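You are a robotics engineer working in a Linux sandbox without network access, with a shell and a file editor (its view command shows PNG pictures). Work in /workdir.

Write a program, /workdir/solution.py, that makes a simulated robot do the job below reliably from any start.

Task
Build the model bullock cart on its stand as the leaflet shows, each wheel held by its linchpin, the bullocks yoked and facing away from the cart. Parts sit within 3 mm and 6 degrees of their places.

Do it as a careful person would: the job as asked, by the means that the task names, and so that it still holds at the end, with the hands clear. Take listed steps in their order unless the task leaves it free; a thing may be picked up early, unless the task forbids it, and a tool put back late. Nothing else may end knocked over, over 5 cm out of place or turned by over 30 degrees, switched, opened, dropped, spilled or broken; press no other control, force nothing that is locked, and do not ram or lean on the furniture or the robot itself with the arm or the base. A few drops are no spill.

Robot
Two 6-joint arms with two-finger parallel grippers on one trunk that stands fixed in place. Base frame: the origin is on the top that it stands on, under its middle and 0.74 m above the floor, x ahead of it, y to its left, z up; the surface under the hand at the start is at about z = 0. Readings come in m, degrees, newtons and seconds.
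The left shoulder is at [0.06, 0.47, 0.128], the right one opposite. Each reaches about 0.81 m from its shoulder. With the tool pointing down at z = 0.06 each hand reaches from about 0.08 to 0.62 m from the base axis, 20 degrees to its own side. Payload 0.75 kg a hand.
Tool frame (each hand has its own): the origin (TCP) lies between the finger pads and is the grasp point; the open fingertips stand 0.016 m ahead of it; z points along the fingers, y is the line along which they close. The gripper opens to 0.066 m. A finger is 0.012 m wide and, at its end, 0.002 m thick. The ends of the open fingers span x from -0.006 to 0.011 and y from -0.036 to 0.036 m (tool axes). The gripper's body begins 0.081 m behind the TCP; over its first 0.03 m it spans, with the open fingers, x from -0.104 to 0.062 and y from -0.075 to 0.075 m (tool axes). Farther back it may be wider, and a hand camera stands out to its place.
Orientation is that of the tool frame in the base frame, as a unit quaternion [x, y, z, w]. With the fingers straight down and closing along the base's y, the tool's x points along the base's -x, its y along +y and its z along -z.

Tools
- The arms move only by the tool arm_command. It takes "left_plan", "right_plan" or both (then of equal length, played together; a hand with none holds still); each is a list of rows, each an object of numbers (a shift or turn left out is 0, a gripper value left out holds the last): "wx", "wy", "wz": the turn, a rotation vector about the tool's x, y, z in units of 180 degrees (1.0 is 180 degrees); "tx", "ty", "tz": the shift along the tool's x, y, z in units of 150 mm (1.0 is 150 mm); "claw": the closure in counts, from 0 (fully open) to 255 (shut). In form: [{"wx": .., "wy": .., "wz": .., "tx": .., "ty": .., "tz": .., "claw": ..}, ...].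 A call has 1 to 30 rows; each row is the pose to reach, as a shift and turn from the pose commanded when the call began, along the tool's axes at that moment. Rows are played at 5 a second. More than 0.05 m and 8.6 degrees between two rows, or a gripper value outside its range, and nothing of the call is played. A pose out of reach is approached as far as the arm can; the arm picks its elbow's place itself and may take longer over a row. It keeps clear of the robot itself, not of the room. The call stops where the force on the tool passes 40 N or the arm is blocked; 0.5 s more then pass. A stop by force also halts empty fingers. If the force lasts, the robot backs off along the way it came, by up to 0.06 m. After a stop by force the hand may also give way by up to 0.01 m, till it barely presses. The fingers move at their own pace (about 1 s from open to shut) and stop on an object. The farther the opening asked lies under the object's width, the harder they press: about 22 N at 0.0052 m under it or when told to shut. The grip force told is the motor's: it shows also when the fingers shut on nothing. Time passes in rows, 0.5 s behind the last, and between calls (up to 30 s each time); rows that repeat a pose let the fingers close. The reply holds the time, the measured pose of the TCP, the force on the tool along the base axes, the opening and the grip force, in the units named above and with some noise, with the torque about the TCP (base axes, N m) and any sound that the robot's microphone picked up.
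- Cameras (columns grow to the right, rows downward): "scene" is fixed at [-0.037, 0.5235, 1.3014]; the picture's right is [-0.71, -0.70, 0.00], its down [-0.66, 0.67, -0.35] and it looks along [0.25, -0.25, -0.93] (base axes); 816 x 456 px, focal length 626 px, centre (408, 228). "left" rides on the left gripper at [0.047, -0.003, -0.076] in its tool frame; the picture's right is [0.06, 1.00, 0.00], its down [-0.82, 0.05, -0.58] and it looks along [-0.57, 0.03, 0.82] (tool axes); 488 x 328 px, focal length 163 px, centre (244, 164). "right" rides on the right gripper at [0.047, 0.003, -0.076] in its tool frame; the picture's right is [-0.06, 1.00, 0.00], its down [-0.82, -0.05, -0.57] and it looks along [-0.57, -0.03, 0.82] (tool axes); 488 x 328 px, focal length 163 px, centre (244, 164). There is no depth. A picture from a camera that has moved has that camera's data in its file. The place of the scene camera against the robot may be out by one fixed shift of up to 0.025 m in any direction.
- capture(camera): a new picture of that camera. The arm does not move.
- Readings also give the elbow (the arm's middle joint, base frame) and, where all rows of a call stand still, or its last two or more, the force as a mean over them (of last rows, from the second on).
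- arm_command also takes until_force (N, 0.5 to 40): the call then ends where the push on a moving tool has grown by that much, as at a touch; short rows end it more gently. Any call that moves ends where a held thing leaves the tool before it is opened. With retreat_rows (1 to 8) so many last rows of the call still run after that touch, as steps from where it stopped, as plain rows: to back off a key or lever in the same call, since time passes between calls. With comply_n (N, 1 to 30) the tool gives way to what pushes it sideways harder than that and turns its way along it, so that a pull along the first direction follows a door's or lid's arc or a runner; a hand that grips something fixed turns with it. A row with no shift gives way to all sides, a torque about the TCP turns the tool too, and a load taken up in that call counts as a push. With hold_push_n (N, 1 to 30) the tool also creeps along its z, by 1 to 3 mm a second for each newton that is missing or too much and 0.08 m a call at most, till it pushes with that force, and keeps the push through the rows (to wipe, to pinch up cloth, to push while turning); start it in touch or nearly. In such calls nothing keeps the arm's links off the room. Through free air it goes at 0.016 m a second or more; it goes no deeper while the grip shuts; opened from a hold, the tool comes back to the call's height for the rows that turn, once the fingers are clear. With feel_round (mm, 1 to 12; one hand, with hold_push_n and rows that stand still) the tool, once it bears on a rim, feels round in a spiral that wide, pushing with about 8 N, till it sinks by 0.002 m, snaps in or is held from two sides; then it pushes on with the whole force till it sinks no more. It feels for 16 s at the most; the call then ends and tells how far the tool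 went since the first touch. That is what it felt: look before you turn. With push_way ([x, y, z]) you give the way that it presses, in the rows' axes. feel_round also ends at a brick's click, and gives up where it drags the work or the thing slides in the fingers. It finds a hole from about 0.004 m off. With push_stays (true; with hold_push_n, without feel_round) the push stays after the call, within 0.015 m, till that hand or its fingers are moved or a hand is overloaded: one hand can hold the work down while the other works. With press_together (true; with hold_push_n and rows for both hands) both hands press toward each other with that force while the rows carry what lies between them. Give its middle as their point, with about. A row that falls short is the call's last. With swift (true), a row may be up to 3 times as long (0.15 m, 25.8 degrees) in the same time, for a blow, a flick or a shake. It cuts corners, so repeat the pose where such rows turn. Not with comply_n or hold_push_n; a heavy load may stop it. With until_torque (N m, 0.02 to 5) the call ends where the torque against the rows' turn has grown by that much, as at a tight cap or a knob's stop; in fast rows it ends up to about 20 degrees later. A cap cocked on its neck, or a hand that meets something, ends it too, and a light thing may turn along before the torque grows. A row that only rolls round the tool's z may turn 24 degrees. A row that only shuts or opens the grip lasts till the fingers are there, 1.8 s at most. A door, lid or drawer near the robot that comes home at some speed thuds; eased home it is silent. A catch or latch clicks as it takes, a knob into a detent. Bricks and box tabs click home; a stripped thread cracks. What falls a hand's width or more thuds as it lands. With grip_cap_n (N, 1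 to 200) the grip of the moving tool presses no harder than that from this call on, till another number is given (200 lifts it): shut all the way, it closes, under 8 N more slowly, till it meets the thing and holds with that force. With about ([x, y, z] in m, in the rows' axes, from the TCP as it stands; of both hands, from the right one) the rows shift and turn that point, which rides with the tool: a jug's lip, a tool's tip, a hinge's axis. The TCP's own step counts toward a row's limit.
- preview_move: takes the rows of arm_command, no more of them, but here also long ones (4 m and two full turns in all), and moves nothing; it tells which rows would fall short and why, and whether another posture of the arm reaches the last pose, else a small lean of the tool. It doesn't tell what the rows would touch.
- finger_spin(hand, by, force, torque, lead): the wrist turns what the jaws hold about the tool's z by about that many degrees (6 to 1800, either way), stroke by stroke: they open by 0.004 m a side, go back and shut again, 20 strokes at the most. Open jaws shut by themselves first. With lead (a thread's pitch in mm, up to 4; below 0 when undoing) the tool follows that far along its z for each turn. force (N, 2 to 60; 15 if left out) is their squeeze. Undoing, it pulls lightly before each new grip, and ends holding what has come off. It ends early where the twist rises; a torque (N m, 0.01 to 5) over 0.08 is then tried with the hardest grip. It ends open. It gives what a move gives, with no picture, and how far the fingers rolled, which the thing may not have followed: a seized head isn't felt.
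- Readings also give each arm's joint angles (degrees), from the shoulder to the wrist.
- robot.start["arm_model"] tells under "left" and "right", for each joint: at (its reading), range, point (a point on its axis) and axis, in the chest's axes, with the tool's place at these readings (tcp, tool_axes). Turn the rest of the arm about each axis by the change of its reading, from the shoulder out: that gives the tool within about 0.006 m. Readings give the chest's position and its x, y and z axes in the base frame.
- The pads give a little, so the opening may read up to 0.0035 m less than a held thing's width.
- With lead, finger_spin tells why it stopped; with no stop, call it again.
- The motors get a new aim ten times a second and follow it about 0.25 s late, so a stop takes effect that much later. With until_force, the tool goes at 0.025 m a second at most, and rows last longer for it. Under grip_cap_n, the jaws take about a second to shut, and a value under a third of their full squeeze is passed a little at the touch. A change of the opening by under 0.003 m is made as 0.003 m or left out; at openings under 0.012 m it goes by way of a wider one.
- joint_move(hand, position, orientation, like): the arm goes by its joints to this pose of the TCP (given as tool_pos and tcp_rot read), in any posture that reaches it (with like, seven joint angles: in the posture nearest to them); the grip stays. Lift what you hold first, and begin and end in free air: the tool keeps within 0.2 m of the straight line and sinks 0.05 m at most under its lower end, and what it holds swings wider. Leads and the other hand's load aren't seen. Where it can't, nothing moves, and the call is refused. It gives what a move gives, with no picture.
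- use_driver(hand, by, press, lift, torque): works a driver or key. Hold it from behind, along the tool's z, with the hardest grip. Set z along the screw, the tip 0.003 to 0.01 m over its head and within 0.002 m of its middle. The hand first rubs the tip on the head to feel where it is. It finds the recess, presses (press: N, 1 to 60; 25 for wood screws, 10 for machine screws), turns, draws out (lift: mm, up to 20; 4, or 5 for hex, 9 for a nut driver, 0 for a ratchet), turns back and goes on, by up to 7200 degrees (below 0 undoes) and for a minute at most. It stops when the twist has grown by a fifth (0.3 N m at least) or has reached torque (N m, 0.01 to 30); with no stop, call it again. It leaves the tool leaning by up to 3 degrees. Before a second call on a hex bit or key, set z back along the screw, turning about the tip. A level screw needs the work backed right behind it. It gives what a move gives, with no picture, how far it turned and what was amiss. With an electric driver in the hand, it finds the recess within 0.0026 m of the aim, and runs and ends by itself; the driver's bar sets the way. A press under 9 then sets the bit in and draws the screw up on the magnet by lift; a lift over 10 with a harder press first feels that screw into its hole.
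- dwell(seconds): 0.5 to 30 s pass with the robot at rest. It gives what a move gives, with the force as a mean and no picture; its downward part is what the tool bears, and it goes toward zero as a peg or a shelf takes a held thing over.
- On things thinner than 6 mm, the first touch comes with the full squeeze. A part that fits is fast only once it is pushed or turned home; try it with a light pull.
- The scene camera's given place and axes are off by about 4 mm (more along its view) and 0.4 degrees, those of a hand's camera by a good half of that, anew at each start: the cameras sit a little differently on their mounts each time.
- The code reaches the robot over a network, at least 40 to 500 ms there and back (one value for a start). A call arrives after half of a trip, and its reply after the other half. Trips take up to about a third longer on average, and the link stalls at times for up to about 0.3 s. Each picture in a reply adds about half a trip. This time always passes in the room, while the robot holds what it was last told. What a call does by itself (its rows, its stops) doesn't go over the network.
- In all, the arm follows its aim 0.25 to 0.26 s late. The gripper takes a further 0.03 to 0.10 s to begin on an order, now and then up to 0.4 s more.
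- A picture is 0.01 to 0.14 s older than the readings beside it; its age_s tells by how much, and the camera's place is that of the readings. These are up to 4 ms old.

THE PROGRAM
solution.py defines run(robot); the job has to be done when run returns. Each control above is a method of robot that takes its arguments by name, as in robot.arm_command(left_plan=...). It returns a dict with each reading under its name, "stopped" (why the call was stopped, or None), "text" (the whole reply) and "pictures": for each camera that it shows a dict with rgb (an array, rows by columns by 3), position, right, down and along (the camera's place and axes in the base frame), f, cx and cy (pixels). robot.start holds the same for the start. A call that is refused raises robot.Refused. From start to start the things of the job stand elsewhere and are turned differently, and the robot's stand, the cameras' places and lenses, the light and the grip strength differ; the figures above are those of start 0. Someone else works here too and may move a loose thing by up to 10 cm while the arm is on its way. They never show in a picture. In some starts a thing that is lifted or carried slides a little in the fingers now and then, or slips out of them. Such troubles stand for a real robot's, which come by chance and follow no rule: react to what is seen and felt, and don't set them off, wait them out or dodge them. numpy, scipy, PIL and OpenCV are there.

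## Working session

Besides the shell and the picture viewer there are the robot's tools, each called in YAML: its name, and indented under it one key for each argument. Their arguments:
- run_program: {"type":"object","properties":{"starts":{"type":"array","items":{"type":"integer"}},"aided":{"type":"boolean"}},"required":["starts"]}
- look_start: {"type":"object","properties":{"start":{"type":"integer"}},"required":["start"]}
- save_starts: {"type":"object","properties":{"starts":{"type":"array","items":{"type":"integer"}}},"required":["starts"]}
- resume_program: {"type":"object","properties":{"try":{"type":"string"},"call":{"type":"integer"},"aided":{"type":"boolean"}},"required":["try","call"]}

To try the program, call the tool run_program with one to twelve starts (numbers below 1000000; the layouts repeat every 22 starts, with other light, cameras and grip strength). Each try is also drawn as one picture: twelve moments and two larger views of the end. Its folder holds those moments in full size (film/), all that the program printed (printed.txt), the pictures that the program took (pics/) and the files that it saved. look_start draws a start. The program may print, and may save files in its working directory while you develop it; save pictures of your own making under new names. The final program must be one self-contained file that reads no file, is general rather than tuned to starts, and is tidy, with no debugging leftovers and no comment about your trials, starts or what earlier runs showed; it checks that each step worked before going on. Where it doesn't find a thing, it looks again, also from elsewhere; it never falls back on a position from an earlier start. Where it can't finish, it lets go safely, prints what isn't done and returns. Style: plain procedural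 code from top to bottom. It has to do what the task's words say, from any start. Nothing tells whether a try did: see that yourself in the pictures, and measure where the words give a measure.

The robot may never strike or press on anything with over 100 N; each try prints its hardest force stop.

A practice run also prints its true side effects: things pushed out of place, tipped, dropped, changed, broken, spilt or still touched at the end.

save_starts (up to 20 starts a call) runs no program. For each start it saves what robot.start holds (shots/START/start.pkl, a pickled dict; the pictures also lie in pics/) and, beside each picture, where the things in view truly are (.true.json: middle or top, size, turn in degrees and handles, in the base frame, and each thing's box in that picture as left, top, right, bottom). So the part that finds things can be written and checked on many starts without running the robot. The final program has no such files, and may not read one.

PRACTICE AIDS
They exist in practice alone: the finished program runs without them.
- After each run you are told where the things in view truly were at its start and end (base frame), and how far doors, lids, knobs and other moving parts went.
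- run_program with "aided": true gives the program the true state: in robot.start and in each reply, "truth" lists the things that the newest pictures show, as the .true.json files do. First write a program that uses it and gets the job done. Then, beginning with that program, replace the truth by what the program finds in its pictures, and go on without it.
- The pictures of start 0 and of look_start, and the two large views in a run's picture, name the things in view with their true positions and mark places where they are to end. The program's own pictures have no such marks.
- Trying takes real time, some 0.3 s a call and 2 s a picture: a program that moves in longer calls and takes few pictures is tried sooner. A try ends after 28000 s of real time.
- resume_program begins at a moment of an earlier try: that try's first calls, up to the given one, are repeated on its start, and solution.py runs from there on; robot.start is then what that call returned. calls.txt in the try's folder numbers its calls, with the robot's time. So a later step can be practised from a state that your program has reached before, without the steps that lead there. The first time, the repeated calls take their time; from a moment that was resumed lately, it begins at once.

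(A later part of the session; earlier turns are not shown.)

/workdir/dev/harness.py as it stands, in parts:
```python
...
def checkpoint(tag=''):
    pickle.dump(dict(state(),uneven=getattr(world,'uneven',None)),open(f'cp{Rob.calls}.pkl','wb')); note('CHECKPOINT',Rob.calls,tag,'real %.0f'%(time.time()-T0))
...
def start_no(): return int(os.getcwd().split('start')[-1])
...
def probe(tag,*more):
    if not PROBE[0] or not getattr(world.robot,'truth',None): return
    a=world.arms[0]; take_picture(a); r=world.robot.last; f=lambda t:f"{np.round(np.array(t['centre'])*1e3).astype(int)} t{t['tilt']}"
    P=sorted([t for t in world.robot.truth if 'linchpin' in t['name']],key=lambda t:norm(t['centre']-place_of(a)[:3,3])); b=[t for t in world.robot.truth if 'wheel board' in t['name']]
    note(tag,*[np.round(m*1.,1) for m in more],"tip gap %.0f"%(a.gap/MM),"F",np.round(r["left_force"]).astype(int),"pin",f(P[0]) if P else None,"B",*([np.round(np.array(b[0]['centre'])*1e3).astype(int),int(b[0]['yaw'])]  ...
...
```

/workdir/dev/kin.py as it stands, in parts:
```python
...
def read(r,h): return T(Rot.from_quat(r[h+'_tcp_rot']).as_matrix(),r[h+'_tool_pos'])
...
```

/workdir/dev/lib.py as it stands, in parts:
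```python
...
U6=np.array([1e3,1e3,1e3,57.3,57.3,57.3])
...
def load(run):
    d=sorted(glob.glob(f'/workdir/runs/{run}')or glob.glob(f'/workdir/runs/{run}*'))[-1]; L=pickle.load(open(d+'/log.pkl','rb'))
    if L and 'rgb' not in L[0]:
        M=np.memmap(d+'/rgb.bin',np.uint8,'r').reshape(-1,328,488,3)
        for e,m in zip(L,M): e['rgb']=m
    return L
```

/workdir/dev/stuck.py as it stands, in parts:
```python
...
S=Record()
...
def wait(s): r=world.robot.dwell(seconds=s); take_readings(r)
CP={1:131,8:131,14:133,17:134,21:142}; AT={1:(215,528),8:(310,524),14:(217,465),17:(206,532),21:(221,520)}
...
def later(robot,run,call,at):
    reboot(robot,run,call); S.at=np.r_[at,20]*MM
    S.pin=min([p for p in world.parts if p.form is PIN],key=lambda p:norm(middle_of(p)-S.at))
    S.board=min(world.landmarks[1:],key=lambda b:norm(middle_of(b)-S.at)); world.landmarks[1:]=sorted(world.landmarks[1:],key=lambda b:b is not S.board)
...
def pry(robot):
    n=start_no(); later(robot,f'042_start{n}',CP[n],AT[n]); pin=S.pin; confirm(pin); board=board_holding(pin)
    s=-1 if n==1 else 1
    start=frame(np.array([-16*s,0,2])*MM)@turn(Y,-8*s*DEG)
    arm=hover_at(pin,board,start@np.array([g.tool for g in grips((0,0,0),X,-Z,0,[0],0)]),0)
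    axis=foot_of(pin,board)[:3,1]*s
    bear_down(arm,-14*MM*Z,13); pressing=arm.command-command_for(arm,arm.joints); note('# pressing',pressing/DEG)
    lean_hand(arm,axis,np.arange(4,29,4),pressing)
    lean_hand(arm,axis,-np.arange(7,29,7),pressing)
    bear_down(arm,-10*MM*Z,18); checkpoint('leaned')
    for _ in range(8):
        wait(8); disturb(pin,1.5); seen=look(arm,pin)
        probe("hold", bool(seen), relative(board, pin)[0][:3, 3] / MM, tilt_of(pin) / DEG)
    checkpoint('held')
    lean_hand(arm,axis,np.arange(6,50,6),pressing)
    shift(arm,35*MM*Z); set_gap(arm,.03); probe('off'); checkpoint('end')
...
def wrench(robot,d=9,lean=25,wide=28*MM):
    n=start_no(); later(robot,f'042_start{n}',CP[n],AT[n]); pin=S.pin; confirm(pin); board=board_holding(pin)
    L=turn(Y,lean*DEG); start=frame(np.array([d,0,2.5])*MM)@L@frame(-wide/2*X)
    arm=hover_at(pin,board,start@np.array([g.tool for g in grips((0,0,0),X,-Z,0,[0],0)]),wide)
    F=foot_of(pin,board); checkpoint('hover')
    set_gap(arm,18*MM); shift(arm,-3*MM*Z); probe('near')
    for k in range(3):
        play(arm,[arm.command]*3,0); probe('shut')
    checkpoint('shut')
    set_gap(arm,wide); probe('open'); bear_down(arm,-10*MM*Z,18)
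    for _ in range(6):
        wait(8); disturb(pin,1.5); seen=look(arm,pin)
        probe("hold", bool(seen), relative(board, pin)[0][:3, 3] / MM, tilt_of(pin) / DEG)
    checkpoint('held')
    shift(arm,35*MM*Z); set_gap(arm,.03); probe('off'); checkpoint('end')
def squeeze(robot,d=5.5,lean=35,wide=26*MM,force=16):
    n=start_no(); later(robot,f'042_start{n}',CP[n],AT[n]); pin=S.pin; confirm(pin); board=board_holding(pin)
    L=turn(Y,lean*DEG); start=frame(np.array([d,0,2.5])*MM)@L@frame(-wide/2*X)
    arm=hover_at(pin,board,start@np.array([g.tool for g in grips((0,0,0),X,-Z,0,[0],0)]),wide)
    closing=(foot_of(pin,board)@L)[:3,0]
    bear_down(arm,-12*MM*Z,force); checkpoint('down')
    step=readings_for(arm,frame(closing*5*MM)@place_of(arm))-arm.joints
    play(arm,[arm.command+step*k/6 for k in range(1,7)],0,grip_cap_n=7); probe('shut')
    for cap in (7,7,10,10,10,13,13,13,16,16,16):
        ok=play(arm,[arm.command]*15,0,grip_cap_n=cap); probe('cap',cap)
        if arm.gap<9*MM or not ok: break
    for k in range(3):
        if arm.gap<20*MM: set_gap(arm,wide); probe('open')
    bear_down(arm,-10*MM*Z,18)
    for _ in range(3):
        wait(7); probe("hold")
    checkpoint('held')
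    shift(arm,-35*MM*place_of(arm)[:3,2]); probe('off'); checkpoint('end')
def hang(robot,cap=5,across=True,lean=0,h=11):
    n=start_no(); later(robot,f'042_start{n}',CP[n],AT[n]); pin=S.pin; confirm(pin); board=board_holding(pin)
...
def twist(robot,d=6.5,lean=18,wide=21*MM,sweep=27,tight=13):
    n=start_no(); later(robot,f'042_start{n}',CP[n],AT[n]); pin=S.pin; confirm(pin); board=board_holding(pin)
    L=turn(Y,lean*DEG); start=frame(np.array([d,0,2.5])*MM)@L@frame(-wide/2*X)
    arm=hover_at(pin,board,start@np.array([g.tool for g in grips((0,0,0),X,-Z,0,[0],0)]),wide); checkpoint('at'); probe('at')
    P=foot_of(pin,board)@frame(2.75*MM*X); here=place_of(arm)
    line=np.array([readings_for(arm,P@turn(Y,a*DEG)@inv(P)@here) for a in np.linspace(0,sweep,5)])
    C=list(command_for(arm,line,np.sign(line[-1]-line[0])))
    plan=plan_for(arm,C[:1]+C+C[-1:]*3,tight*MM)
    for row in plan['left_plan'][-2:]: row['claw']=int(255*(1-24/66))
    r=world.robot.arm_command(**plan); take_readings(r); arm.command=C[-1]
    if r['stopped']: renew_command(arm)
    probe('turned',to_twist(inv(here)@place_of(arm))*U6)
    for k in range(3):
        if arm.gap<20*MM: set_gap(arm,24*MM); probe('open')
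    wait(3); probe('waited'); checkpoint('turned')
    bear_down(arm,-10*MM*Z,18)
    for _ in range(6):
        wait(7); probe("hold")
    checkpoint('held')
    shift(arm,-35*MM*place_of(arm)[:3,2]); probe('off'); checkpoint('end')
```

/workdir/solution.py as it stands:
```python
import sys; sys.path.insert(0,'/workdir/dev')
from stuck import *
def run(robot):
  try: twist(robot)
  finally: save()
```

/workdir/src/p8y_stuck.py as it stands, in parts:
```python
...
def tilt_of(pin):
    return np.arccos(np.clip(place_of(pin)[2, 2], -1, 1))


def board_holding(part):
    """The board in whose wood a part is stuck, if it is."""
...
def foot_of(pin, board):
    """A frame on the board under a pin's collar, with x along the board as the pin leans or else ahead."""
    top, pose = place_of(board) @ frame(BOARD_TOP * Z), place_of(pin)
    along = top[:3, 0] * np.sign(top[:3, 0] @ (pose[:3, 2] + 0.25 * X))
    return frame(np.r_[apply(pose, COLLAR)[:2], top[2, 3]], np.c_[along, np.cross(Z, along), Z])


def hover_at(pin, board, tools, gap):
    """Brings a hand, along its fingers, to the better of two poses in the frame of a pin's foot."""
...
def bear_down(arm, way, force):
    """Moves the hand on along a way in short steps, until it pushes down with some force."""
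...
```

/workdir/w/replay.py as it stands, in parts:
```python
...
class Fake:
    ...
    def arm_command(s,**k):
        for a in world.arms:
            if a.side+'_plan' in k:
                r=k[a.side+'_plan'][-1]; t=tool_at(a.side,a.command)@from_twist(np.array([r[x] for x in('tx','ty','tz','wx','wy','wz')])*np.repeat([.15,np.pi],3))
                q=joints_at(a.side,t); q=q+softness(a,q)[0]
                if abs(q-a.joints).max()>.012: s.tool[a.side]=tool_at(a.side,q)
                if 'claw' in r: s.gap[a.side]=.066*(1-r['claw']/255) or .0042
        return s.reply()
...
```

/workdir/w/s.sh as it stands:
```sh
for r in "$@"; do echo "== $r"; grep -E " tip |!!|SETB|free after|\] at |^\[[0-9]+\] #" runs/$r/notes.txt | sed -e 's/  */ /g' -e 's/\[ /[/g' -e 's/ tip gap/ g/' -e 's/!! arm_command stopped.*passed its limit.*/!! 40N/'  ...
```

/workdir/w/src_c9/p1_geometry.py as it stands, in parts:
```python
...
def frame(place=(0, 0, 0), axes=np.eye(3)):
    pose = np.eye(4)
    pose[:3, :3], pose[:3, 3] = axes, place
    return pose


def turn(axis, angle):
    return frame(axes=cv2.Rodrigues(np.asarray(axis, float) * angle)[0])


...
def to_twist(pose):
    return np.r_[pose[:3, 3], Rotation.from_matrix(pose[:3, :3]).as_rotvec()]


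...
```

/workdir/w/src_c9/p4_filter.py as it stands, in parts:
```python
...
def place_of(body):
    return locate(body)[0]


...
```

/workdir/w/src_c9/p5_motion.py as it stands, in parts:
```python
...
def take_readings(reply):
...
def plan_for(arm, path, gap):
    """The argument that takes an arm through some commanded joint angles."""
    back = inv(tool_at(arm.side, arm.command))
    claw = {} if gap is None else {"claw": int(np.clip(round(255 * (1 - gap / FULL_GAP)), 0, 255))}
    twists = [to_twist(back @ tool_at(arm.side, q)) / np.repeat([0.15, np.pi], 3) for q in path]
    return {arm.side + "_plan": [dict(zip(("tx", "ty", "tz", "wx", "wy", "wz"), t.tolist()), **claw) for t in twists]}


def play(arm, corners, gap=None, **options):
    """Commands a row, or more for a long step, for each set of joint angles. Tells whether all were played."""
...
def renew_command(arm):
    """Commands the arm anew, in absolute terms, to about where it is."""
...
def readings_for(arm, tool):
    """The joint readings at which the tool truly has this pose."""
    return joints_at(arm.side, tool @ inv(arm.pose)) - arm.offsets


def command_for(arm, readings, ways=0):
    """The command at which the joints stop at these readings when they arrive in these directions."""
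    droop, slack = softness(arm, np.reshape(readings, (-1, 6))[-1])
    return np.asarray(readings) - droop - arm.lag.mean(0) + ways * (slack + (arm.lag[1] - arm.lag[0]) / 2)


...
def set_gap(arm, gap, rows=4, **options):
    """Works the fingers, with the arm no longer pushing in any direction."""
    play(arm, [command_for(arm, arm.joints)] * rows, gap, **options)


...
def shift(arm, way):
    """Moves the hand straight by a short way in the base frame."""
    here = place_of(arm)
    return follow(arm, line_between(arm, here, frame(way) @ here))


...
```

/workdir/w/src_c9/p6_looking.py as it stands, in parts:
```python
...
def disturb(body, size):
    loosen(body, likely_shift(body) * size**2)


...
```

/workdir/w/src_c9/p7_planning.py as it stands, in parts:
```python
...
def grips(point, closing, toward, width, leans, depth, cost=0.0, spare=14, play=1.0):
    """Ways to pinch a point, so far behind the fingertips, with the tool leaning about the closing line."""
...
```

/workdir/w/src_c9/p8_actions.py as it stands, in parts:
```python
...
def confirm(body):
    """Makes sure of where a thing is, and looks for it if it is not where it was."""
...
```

```bash
cd /workdir; sh w/s.sh 072_start21
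```

```text
== 072_start21
[153] # hover 1 [0.51 0.51] [0.56 -0.14 0.36 0.12 -0.04 0.37]
[154] at g 21 F [1 0 4] pin [221 520 20] t0 B [345 450 7] -90
[156] turned [-1.5 -6.4 -3.7 -27.8 -0. 0.1] g 23 F [-9 -1 13] pin [221 520 20] t2 B [344 450 7] -90
[158] waited g 23 F [-5 -1 12] pin [221 521 20] t0 B [344 450 7] -90
[162] down g 22 F [-3 -1 19] pin [221 521 20] t0 B [344 450 7] -90
[164] hold g 22 F [-3 0 20] pin [221 521 20] t0 B [344 450 7] -90
[165] !! dwell stopped (left hand): the force on the tool passed its limit at 40 N (the readings are from after the stop); th
[166] hold g 24 F [0 -1 4] pin [221 521 20] t0 B [344 450 7] -90
[168] hold g 24 F [1 0 4] pin [221 520 20] t1 B [344 450 7] -90
[170] hold g 24 F [0 0 2] pin [221 521 20] t0 B [344 450 7] -90
[172] hold g 24 F [0 1 2] pin [221 521 20] t0 B [344 450 7] -90
[174] hold g 24 F [0 0 2] pin [221 521 20] t0 B [344 450 7] -90
[176] off g 24 F [-7 0 0] pin [220 520 20] t0 B [344 450 7] -90
```

```bash
cd /workdir; python3 - <<'EOF'
s=open('dev/stuck.py').read()
a=s.index("    plan=plan_for(arm,C[:1]+C+C[-1:]*3,tight*MM)"); b=s.index("    for k in range(3):\n        if arm.gap<20*MM: set_gap(arm,24*MM)")
s=s[:a]+"""    play(arm,C[:1]+C[:3],tight*MM); probe('half',to_twist(inv(here)@place_of(arm))*U6)
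    play(arm,C[3:],tight*MM); probe('turned',to_twist(inv(here)@place_of(arm))*U6); probe('again')
"""+s[b:]
s=s.replace("""    bear_down(arm,-10*MM*Z,18)
    for _ in range(6):
        wait(7); probe("hold")
    checkpoint('held')
    shift(arm,-35*MM*place_of(arm)[:3,2]); probe('off'); checkpoint('end')
""","""    shift(arm,-35*MM*place_of(arm)[:3,2]); probe('off'); checkpoint('end')
""")
open('dev/stuck.py','w').write(s)
EOF
cat w/last.py
```

```text
# last.py run idx,idx,... [scale] : raw pictures (negative idx from the end)
import sys; sys.path.insert(0,'/workdir/dev')
from lib import *
from PIL import Image
L=load(sys.argv[1]); s=float(sys.argv[3]) if len(sys.argv)>3 else 2
ims=[]
for i in sys.argv[2].split(','):
    im=L[int(i)]['rgb']
    if len(sys.argv)>4:
        x0,y0,x1,y1=map(int,sys.argv[4].split(',')); im=im[y0:y1,x0:x1]
    ims.append(cv2.resize(np.ascontiguousarray(im),None,fx=s,fy=s,interpolation=cv2.INTER_CUBIC))
Image.fromarray(np.hstack(ims)).save('/workdir/w/a.png'); print(len(L))
```

resume_program:
  try: "042_start21"
  call: 142
  aided: true

```text
start 21: the program ran to its end; ended at 314 s after 22 calls; force stops 0; side effects: none; picture: runs/073_start21/film.png
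truly, at the start (base frame, m): cart stand middle [0.306, 0.183, 0.04], turned -90.0 degrees; cart wheel middle [0.405, 0.525, 0.044], turned 0.0 degrees; brass linchpin middle [0.221, 0.52, 0.02], turned 51.0 degrees; cart side rail middle [0.377, -0.121, 0.026], turned -92.0 degrees; cart wheel middle [0.405, 0.45, 0.044], turned 0.0 degrees; brass linchpin middle [0.193, 0.476, 0.006], turned -12.0 degrees; cart side rail middle [0.374, -0.176, 0.026], turned -92.0 degrees; white toy bullock middle [0.394, 0.37, 0.047], turned -90.0 degrees; black toy bullock middle [0.378, -0.062, 0.047], turned -92.0 degrees; cart bed middle [0.316, 0.006, 0.035], turned -92.0 degrees; cart yoke middle [0.227, -0.12, 0.027], turned -92.0 degrees; green peg doll middle [0.251, 0.627, 0.021], turned -111.0 degrees; cart body board middle [0.309, -0.074, 0.011], turned -92.0 degrees; green cloth middle [0.388, -0.278, 0.024], its own corners [[0.388, -0.267, 0.001], [0.304, -0.326, 0.002], [0.439, -0.246, 0.033], [0.515, -0.295, 0.001]], 17% lying open; cart leaflet middle [0.605, 0.209, 0.133], turned -90.0 degrees; yellow plug middle [0.259, -0.392, 0.02], turned -90.0 degrees
truly, at the end (base frame, m): cart stand middle [0.308, 0.18, 0.04], turned -91.0 degrees; cart wheel middle [0.374, 0.223, 0.057], turned 179.0 degrees; brass linchpin middle [0.221, 0.508, 0.02], turned 53.0 degrees; cart side rail middle [0.377, -0.121, 0.026], turned -92.0 degrees; cart wheel middle [0.372, 0.135, 0.057], turned 179.0 degrees; brass linchpin middle [0.193, 0.476, 0.006], turned -12.0 degrees; cart side rail middle [0.374, -0.176, 0.026], turned -92.0 degrees; white toy bullock middle [0.4, 0.364, 0.047], turned -87.0 degrees; black toy bullock middle [0.378, -0.062, 0.047], turned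 -92.0 degrees; cart bed middle [0.316, 0.006, 0.035], turned -92.0 degrees; cart yoke middle [0.227, -0.12, 0.027], turned -92.0 degrees; green peg doll middle [0.251, 0.627, 0.021], turned -111.0 degrees; cart wheel board middle [0.348, 0.442, 0.007], turned -88.0 degrees; white plug middle [0.259, 0.704, 0.02], turned -90.0 degrees; yellow plug middle [0.259, -0.434, 0.02], turned -90.0 degrees; yellow plug middle [0.259, -0.392, 0.02], turned -90.0 degrees
```

```bash
cd /workdir; sh w/s.sh 073_start21; python3 w/last.py 073_start21 -7,-6,-5,-4,-3,-2 3 170,130,320,260
```

```text
== 073_start21
[151] # hover 1 [0.51 0.51] [-0.63 0.09 -0.61 0.14 0.14 0.2 ]
[152] at g 21 F [1 0 5] pin [221 520 20] t0 B [345 450 7] -90
[154] half [-1.3 -3.2 -1.4 -14. -0.1 0.1] g 15 F [-4 -1 -1] pin [221 519 20] t8 B [344 449 7] -90
[155] !! arm_command stopped in row 2 (left hand): the held thing left the tool; the commanded pose is now the measured one t
[157] turned [-1.4 -8.9 -0.9 -26.9 -0.1 0.2] g 13 F [2 1 0] pin [222 508 20] t7 B [348 442 7] -88
[158] again g 13 F [2 1 0] pin [222 508 20] t7 B [348 442 7] -88
[160] open g 23 F [0 0 10] pin [221 508 20] t0 B [348 442 7] -88
[162] waited g 23 F [1 0 8] pin [221 508 20] t1 B [348 442 7] -88
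[164] off g 25 F [-7 0 1] pin [221 508 20] t0 B [348 442 7] -88
9
```

View /workdir/w/a.png

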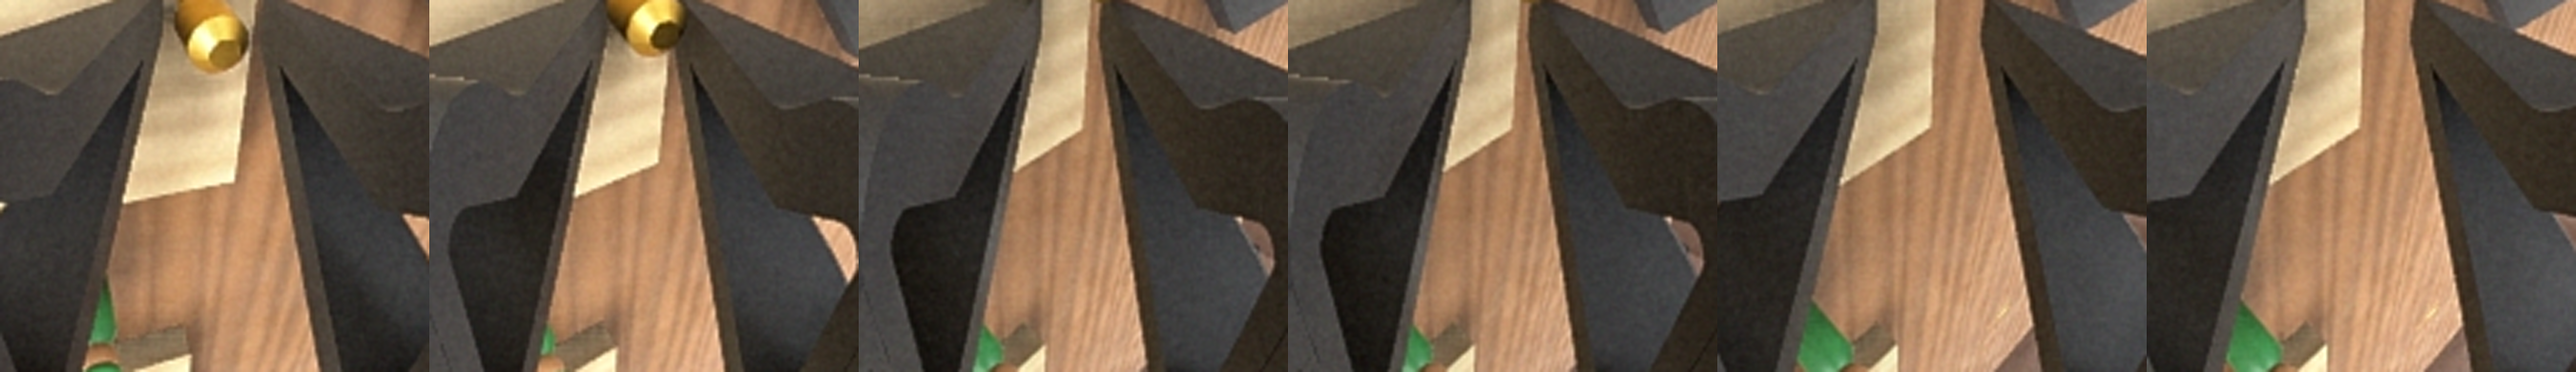

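```bash
cd /workdir; cat > w/ax.py <<'EOF'
import sys; sys.path.insert(0,'/workdir/dev')
from lib import *
np.set_printoptions(precision=1,suppress=True)
for run in sys.argv[1:]:
  L=pickle.load(open(f'/workdir/runs/{run}/log.pkl','rb')); print(run)
  for l in L:
    B=l['state']['bodies']
    for f in l['fits']:
        if 'linchpin' in f.name and f.ok:
            bs=[g for g in l['fits'] if 'board' in g.name and g.ok]
            bs=[g for g in bs if abs((inv(g.pose)@f.pose)[:2,3]).max()<.16]
            if bs:
                r=inv(bs[0].pose)@f.pose; T=[t for t in l['truth'] or [] if 'linchpin' in t['name'] and t['centre'][2]>.012]
                print(l['call'],r[:3,3]/MM,'axis deg',np.arcsin(r[:2,2])/DEG,f.text[-24:],[t['tilt'] for t in T])
EOF
python3 w/ax.py 068_start21 2>&1 | head -24
```

```text
068_start21
144 [-123.9   70.     1.2] axis deg [ 0.2 -0.2]  n52 s0.96 m0.84 e2.5 x0 [0]
148 [-123.9   70.2    1. ] axis deg [ 0.2 -0.2]  n52 s0.92 m0.85 e2.6 x0 [0]
161 [-126.    70.5    1.4] axis deg [ 9.2 -0.8] s0.96 m0.72 e1.8 x2 WIDE [9]
168 [-124.6   72.3    2.8] axis deg [ 6.4 -1.7] n44 s0.82 m0.60 e0.7 x16 [7]
178 [-126.5   70.2    1.8] axis deg [7.7 1.1] s1.00 m0.85 e2.9 x4 WIDE [7]
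182 [-126.4   70.     1.4] axis deg [7.8 0.5]  n49 s0.92 m0.81 e2.2 x0 [7]
195 [-130.4   70.1    1.6] axis deg [11.5  0.3]  n55 s0.95 m0.73 e1.8 x2 [9]
203 [-137.    70.7    3. ] axis deg [21.1 -1.1] s0.90 m0.57 e0.5 x3 WIDE [21]
214 [-137.8   70.1    2.2] axis deg [20.6 -0.2]  n52 s0.92 m0.57 e0.6 x0 [21]
220 [-137.7   70.5    2.4] axis deg [20.7 -1.4]  n53 s0.95 m0.62 e1.0 x0 [21]
224 [-137.7   70.4    2.4] axis deg [20.6 -0.8]  n52 s0.95 m0.60 e0.8 x0 [21]
228 [-137.7   70.7    2.5] axis deg [20.8 -1.9]  n53 s0.96 m0.62 e1.0 x0 [21]
232 [-137.7   70.2    2.4] axis deg [20.6 -0.1]  n51 s0.92 m0.60 e0.8 x0 [20]
236 [-137.7   70.1    2.3] axis deg [20.8 -0.3]  n53 s0.96 m0.61 e0.9 x0 [20]
246 [-138.4   71.4    5.1] axis deg [25.3  0.1]  n64 s0.98 m0.70 e1.7 x0 [25]
251 [-138.5   70.8    4.6] axis deg [25.4 -0.1]  n44 s0.91 m0.66 e1.1 x0 [24]
261 [-138.1   71.5    5.5] axis deg [26.1  0.4]  n49 s0.78 m0.56 e0.7 x0 [27]
265 [-138.2   71.4    6.3] axis deg [27.1  1.2]  n56 s0.86 m0.62 e1.2 x0 [28]
269 [-138.4   71.3    7.7] axis deg [28.9  2.7]  n61 s0.96 m0.67 e1.5 x0 [28]
273 [-138.1   71.4    7.7] axis deg [28.4  2.8]  n54 s0.82 m0.59 e0.9 x0 [28]
277 [-139.5   70.9    6.2] axis deg [28.7  1.7]  n59 s0.92 m0.67 e1.6 x1 [28]
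281 [-139.6   70.9    5.9] axis deg [28.6  0.9]  n59 s0.93 m0.66 e1.4 x0 [28]
285 [-137.6   70.5   12.7] axis deg [30.  10.3] s0.87 m0.66 e1.4 x2 WIDE [27]
```

```bash
cd /workdir; cat >> dev/stuck.py <<'EOF'
def twist2(robot,d=6.5,lean=18,wide=21*MM,sweep=27,tight=12.3):
  n=start_no(); later(robot,f'042_start{n}',CP[n],AT[n]); pin=S.pin
  for rnd in range(3):
    confirm(pin); board=board_holding(pin)
    if tilt_of(pin)>14*DEG: break
    L=turn(Y,lean*DEG); start=frame(np.array([d,0,2.5])*MM)@L@frame(-wide/2*X)
    arm=hover_at(pin,board,start@np.array([g.tool for g in grips((0,0,0),X,-Z,0,[0],0)]),wide); probe('at')
    P=foot_of(pin,board)@frame(2.75*MM*X); here=place_of(arm)
    T=[P@turn(Y,a*DEG)@inv(P)@here for a in np.linspace(0,sweep,5)]
    line=np.array([readings_for(arm,t) for t in T])
    C=list(command_for(arm,line,np.sign(line[-1]-line[0])))
    out=[command_for(arm,readings_for(arm,frame(3*MM*Z)@T[-1]@frame(-k*MM*Z))) for k in (0,8,20,30)]
    plan=plan_for(arm,C[:1]+C+C[-1:]*2+out,tight*MM)
    for row in plan['left_plan'][-4:]: row['claw']=int(255*(1-22/66))
    r=world.robot.arm_command(**plan); take_readings(r); arm.command=out[-1]
    if r['stopped']:
        world.robot.arm_command(left_plan=[dict(tz=-.05*k,claw=170) for k in (1,2,3,4)]); take_readings(world.robot.last); renew_command(arm)
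    probe('turned')
    for k in range(4): wait(5); probe('waited')
    disturb(board,2); disturb(pin,3)
  checkpoint('end')
EOF
sed -i 's/twist(robot)/twist2(robot)/' solution.py
```

```text
(no output)
```

resume_program:
  try: "042_start21"
  call: 142
  aided: true

```text
start 21: the program ran to its end; ended at 371 s after 40 calls; force stops 0; side effects: none; picture: runs/074_start21/film.png
truly, at the start (base frame, m): cart stand middle [0.306, 0.183, 0.04], turned -90.0 degrees; cart wheel middle [0.405, 0.525, 0.044], turned 0.0 degrees; brass linchpin middle [0.221, 0.52, 0.02], turned 51.0 degrees; cart side rail middle [0.377, -0.121, 0.026], turned -92.0 degrees; cart wheel middle [0.405, 0.45, 0.044], turned 0.0 degrees; brass linchpin middle [0.193, 0.476, 0.006], turned -12.0 degrees; cart side rail middle [0.374, -0.176, 0.026], turned -92.0 degrees; white toy bullock middle [0.394, 0.37, 0.047], turned -90.0 degrees; black toy bullock middle [0.378, -0.062, 0.047], turned -92.0 degrees; cart bed middle [0.316, 0.006, 0.035], turned -92.0 degrees; cart yoke middle [0.227, -0.12, 0.027], turned -92.0 degrees; green peg doll middle [0.251, 0.627, 0.021], turned -111.0 degrees; cart body board middle [0.309, -0.074, 0.011], turned -92.0 degrees; green cloth middle [0.388, -0.278, 0.024], its own corners [[0.388, -0.267, 0.001], [0.304, -0.326, 0.002], [0.439, -0.246, 0.033], [0.515, -0.295, 0.001]], 17% lying open; cart leaflet middle [0.605, 0.209, 0.133], turned -90.0 degrees; yellow plug middle [0.259, -0.392, 0.02], turned -90.0 degrees
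truly, at the end (base frame, m): cart stand middle [0.308, 0.18, 0.04], turned -91.0 degrees; cart wheel middle [0.374, 0.223, 0.057], turned 179.0 degrees; brass linchpin middle [0.223, 0.518, 0.02], turned 54.0 degrees; cart side rail middle [0.377, -0.121, 0.026], turned -92.0 degrees; cart wheel middle [0.372, 0.135, 0.057], turned 179.0 degrees; brass linchpin middle [0.193, 0.476, 0.006], turned -12.0 degrees; cart side rail middle [0.374, -0.176, 0.026], turned -92.0 degrees; white toy bullock middle [0.397, 0.368, 0.047], turned -90.0 degrees; black toy bullock middle [0.378, -0.062, 0.047], turned -92.0 degrees; cart bed middle [0.316, 0.006, 0.035], turned -92.0 degrees; cart yoke middle [0.227, -0.12, 0.027], turned -92.0 degrees; green peg doll middle [0.251, 0.627, 0.021], turned -111.0 degrees; cart wheel board middle [0.347, 0.448, 0.007], turned -90.0 degrees; yellow plug middle [0.259, -0.434, 0.02], turned -90.0 degrees; yellow plug middle [0.259, -0.392, 0.02], turned -90.0 degrees; green plug middle [0.259, -0.476, 0.02], turned -90.0 degrees
```

```bash
cd /workdir; sh w/s.sh 074_start21
```

```text
== 074_start21
[150] # hover 1 [0.51 0.51] [-0.08 -0.02 0.09 0.3 0.07 -0.3 ]
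[151] at g 21 F [2 0 4] pin [221 520 20] t0 B [345 450 7] -90
[153] turned g 22 F [-2 1 -6] pin [223 521 20] t7 B [346 450 7] -90
[155] waited g 22 F [0 1 -4] pin [223 521 20] t7 B [346 450 7] -90
[157] waited g 22 F [2 0 -4] pin [223 521 20] t7 B [346 450 7] -90
[159] waited g 22 F [1 0 -3] pin [223 521 20] t7 B [346 450 7] -90
[161] waited g 22 F [2 1 -2] pin [223 521 20] t7 B [346 450 7] -90
[169] # hover 1 [0.51 0.51] [-0.22 0.25 -0.59 -0.07 0.21 0.04]
[170] at g 22 F [1 -1 4] pin [223 521 20] t7 B [346 450 7] -90
[172] turned g 22 F [0 1 -7] pin [224 518 20] t15 B [347 448 7] -90
[174] waited g 22 F [-1 1 -6] pin [223 517 20] t24 B [347 448 7] -90
[176] waited g 22 F [1 0 -4] pin [223 517 20] t24 B [347 448 7] -90
[178] waited g 22 F [1 0 -2] pin [223 517 20] t24 B [347 448 7] -90
[180] waited g 22 F [1 0 -2] pin [223 517 20] t24 B [347 448 7] -90
```

```bash
cd /workdir; wc -l src/*.py dev/*.py; cat solution.py
```

```text
   197 src/p1_geometry.py
   117 src/p2_shapes.py
   266 src/p3_edges.py
   140 src/p4_filter.py
   316 src/p5_motion.py
   208 src/p6_looking.py
   258 src/p6x_search.py
   304 src/p7_planning.py
   274 src/p8_actions.py
    68 src/p8x_pins.py
   126 src/p8y_stuck.py
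    85 src/p9_job.py
    25 dev/ba.py
    80 dev/ba2.py
    71 dev/ba3.py
     9 dev/c1.py
     6 dev/c2.py
    14 dev/c3.py
    18 dev/c4.py
    15 dev/c5.py
     8 dev/c6.py
    38 dev/cal.py
    71 dev/drv.py
   146 dev/harness.py
    35 dev/kin.py
    39 dev/lib.py
    14 dev/models.py
    55 dev/par.py
    18 dev/rect.py
   290 dev/stuck.py
    21 dev/t1.py
    13 dev/t2.py
    25 dev/t3.py
    24 dev/t4.py
    14 dev/t5.py
    17 dev/t6.py
     7 dev/t7.py
    17 dev/t8.py
    18 dev/t9.py
   132 dev/vis.py
  3599 total
import sys; sys.path.insert(0,'/workdir/dev')
from stuck import *
def run(robot):
  try: twist2(robot)
  finally: save()
```

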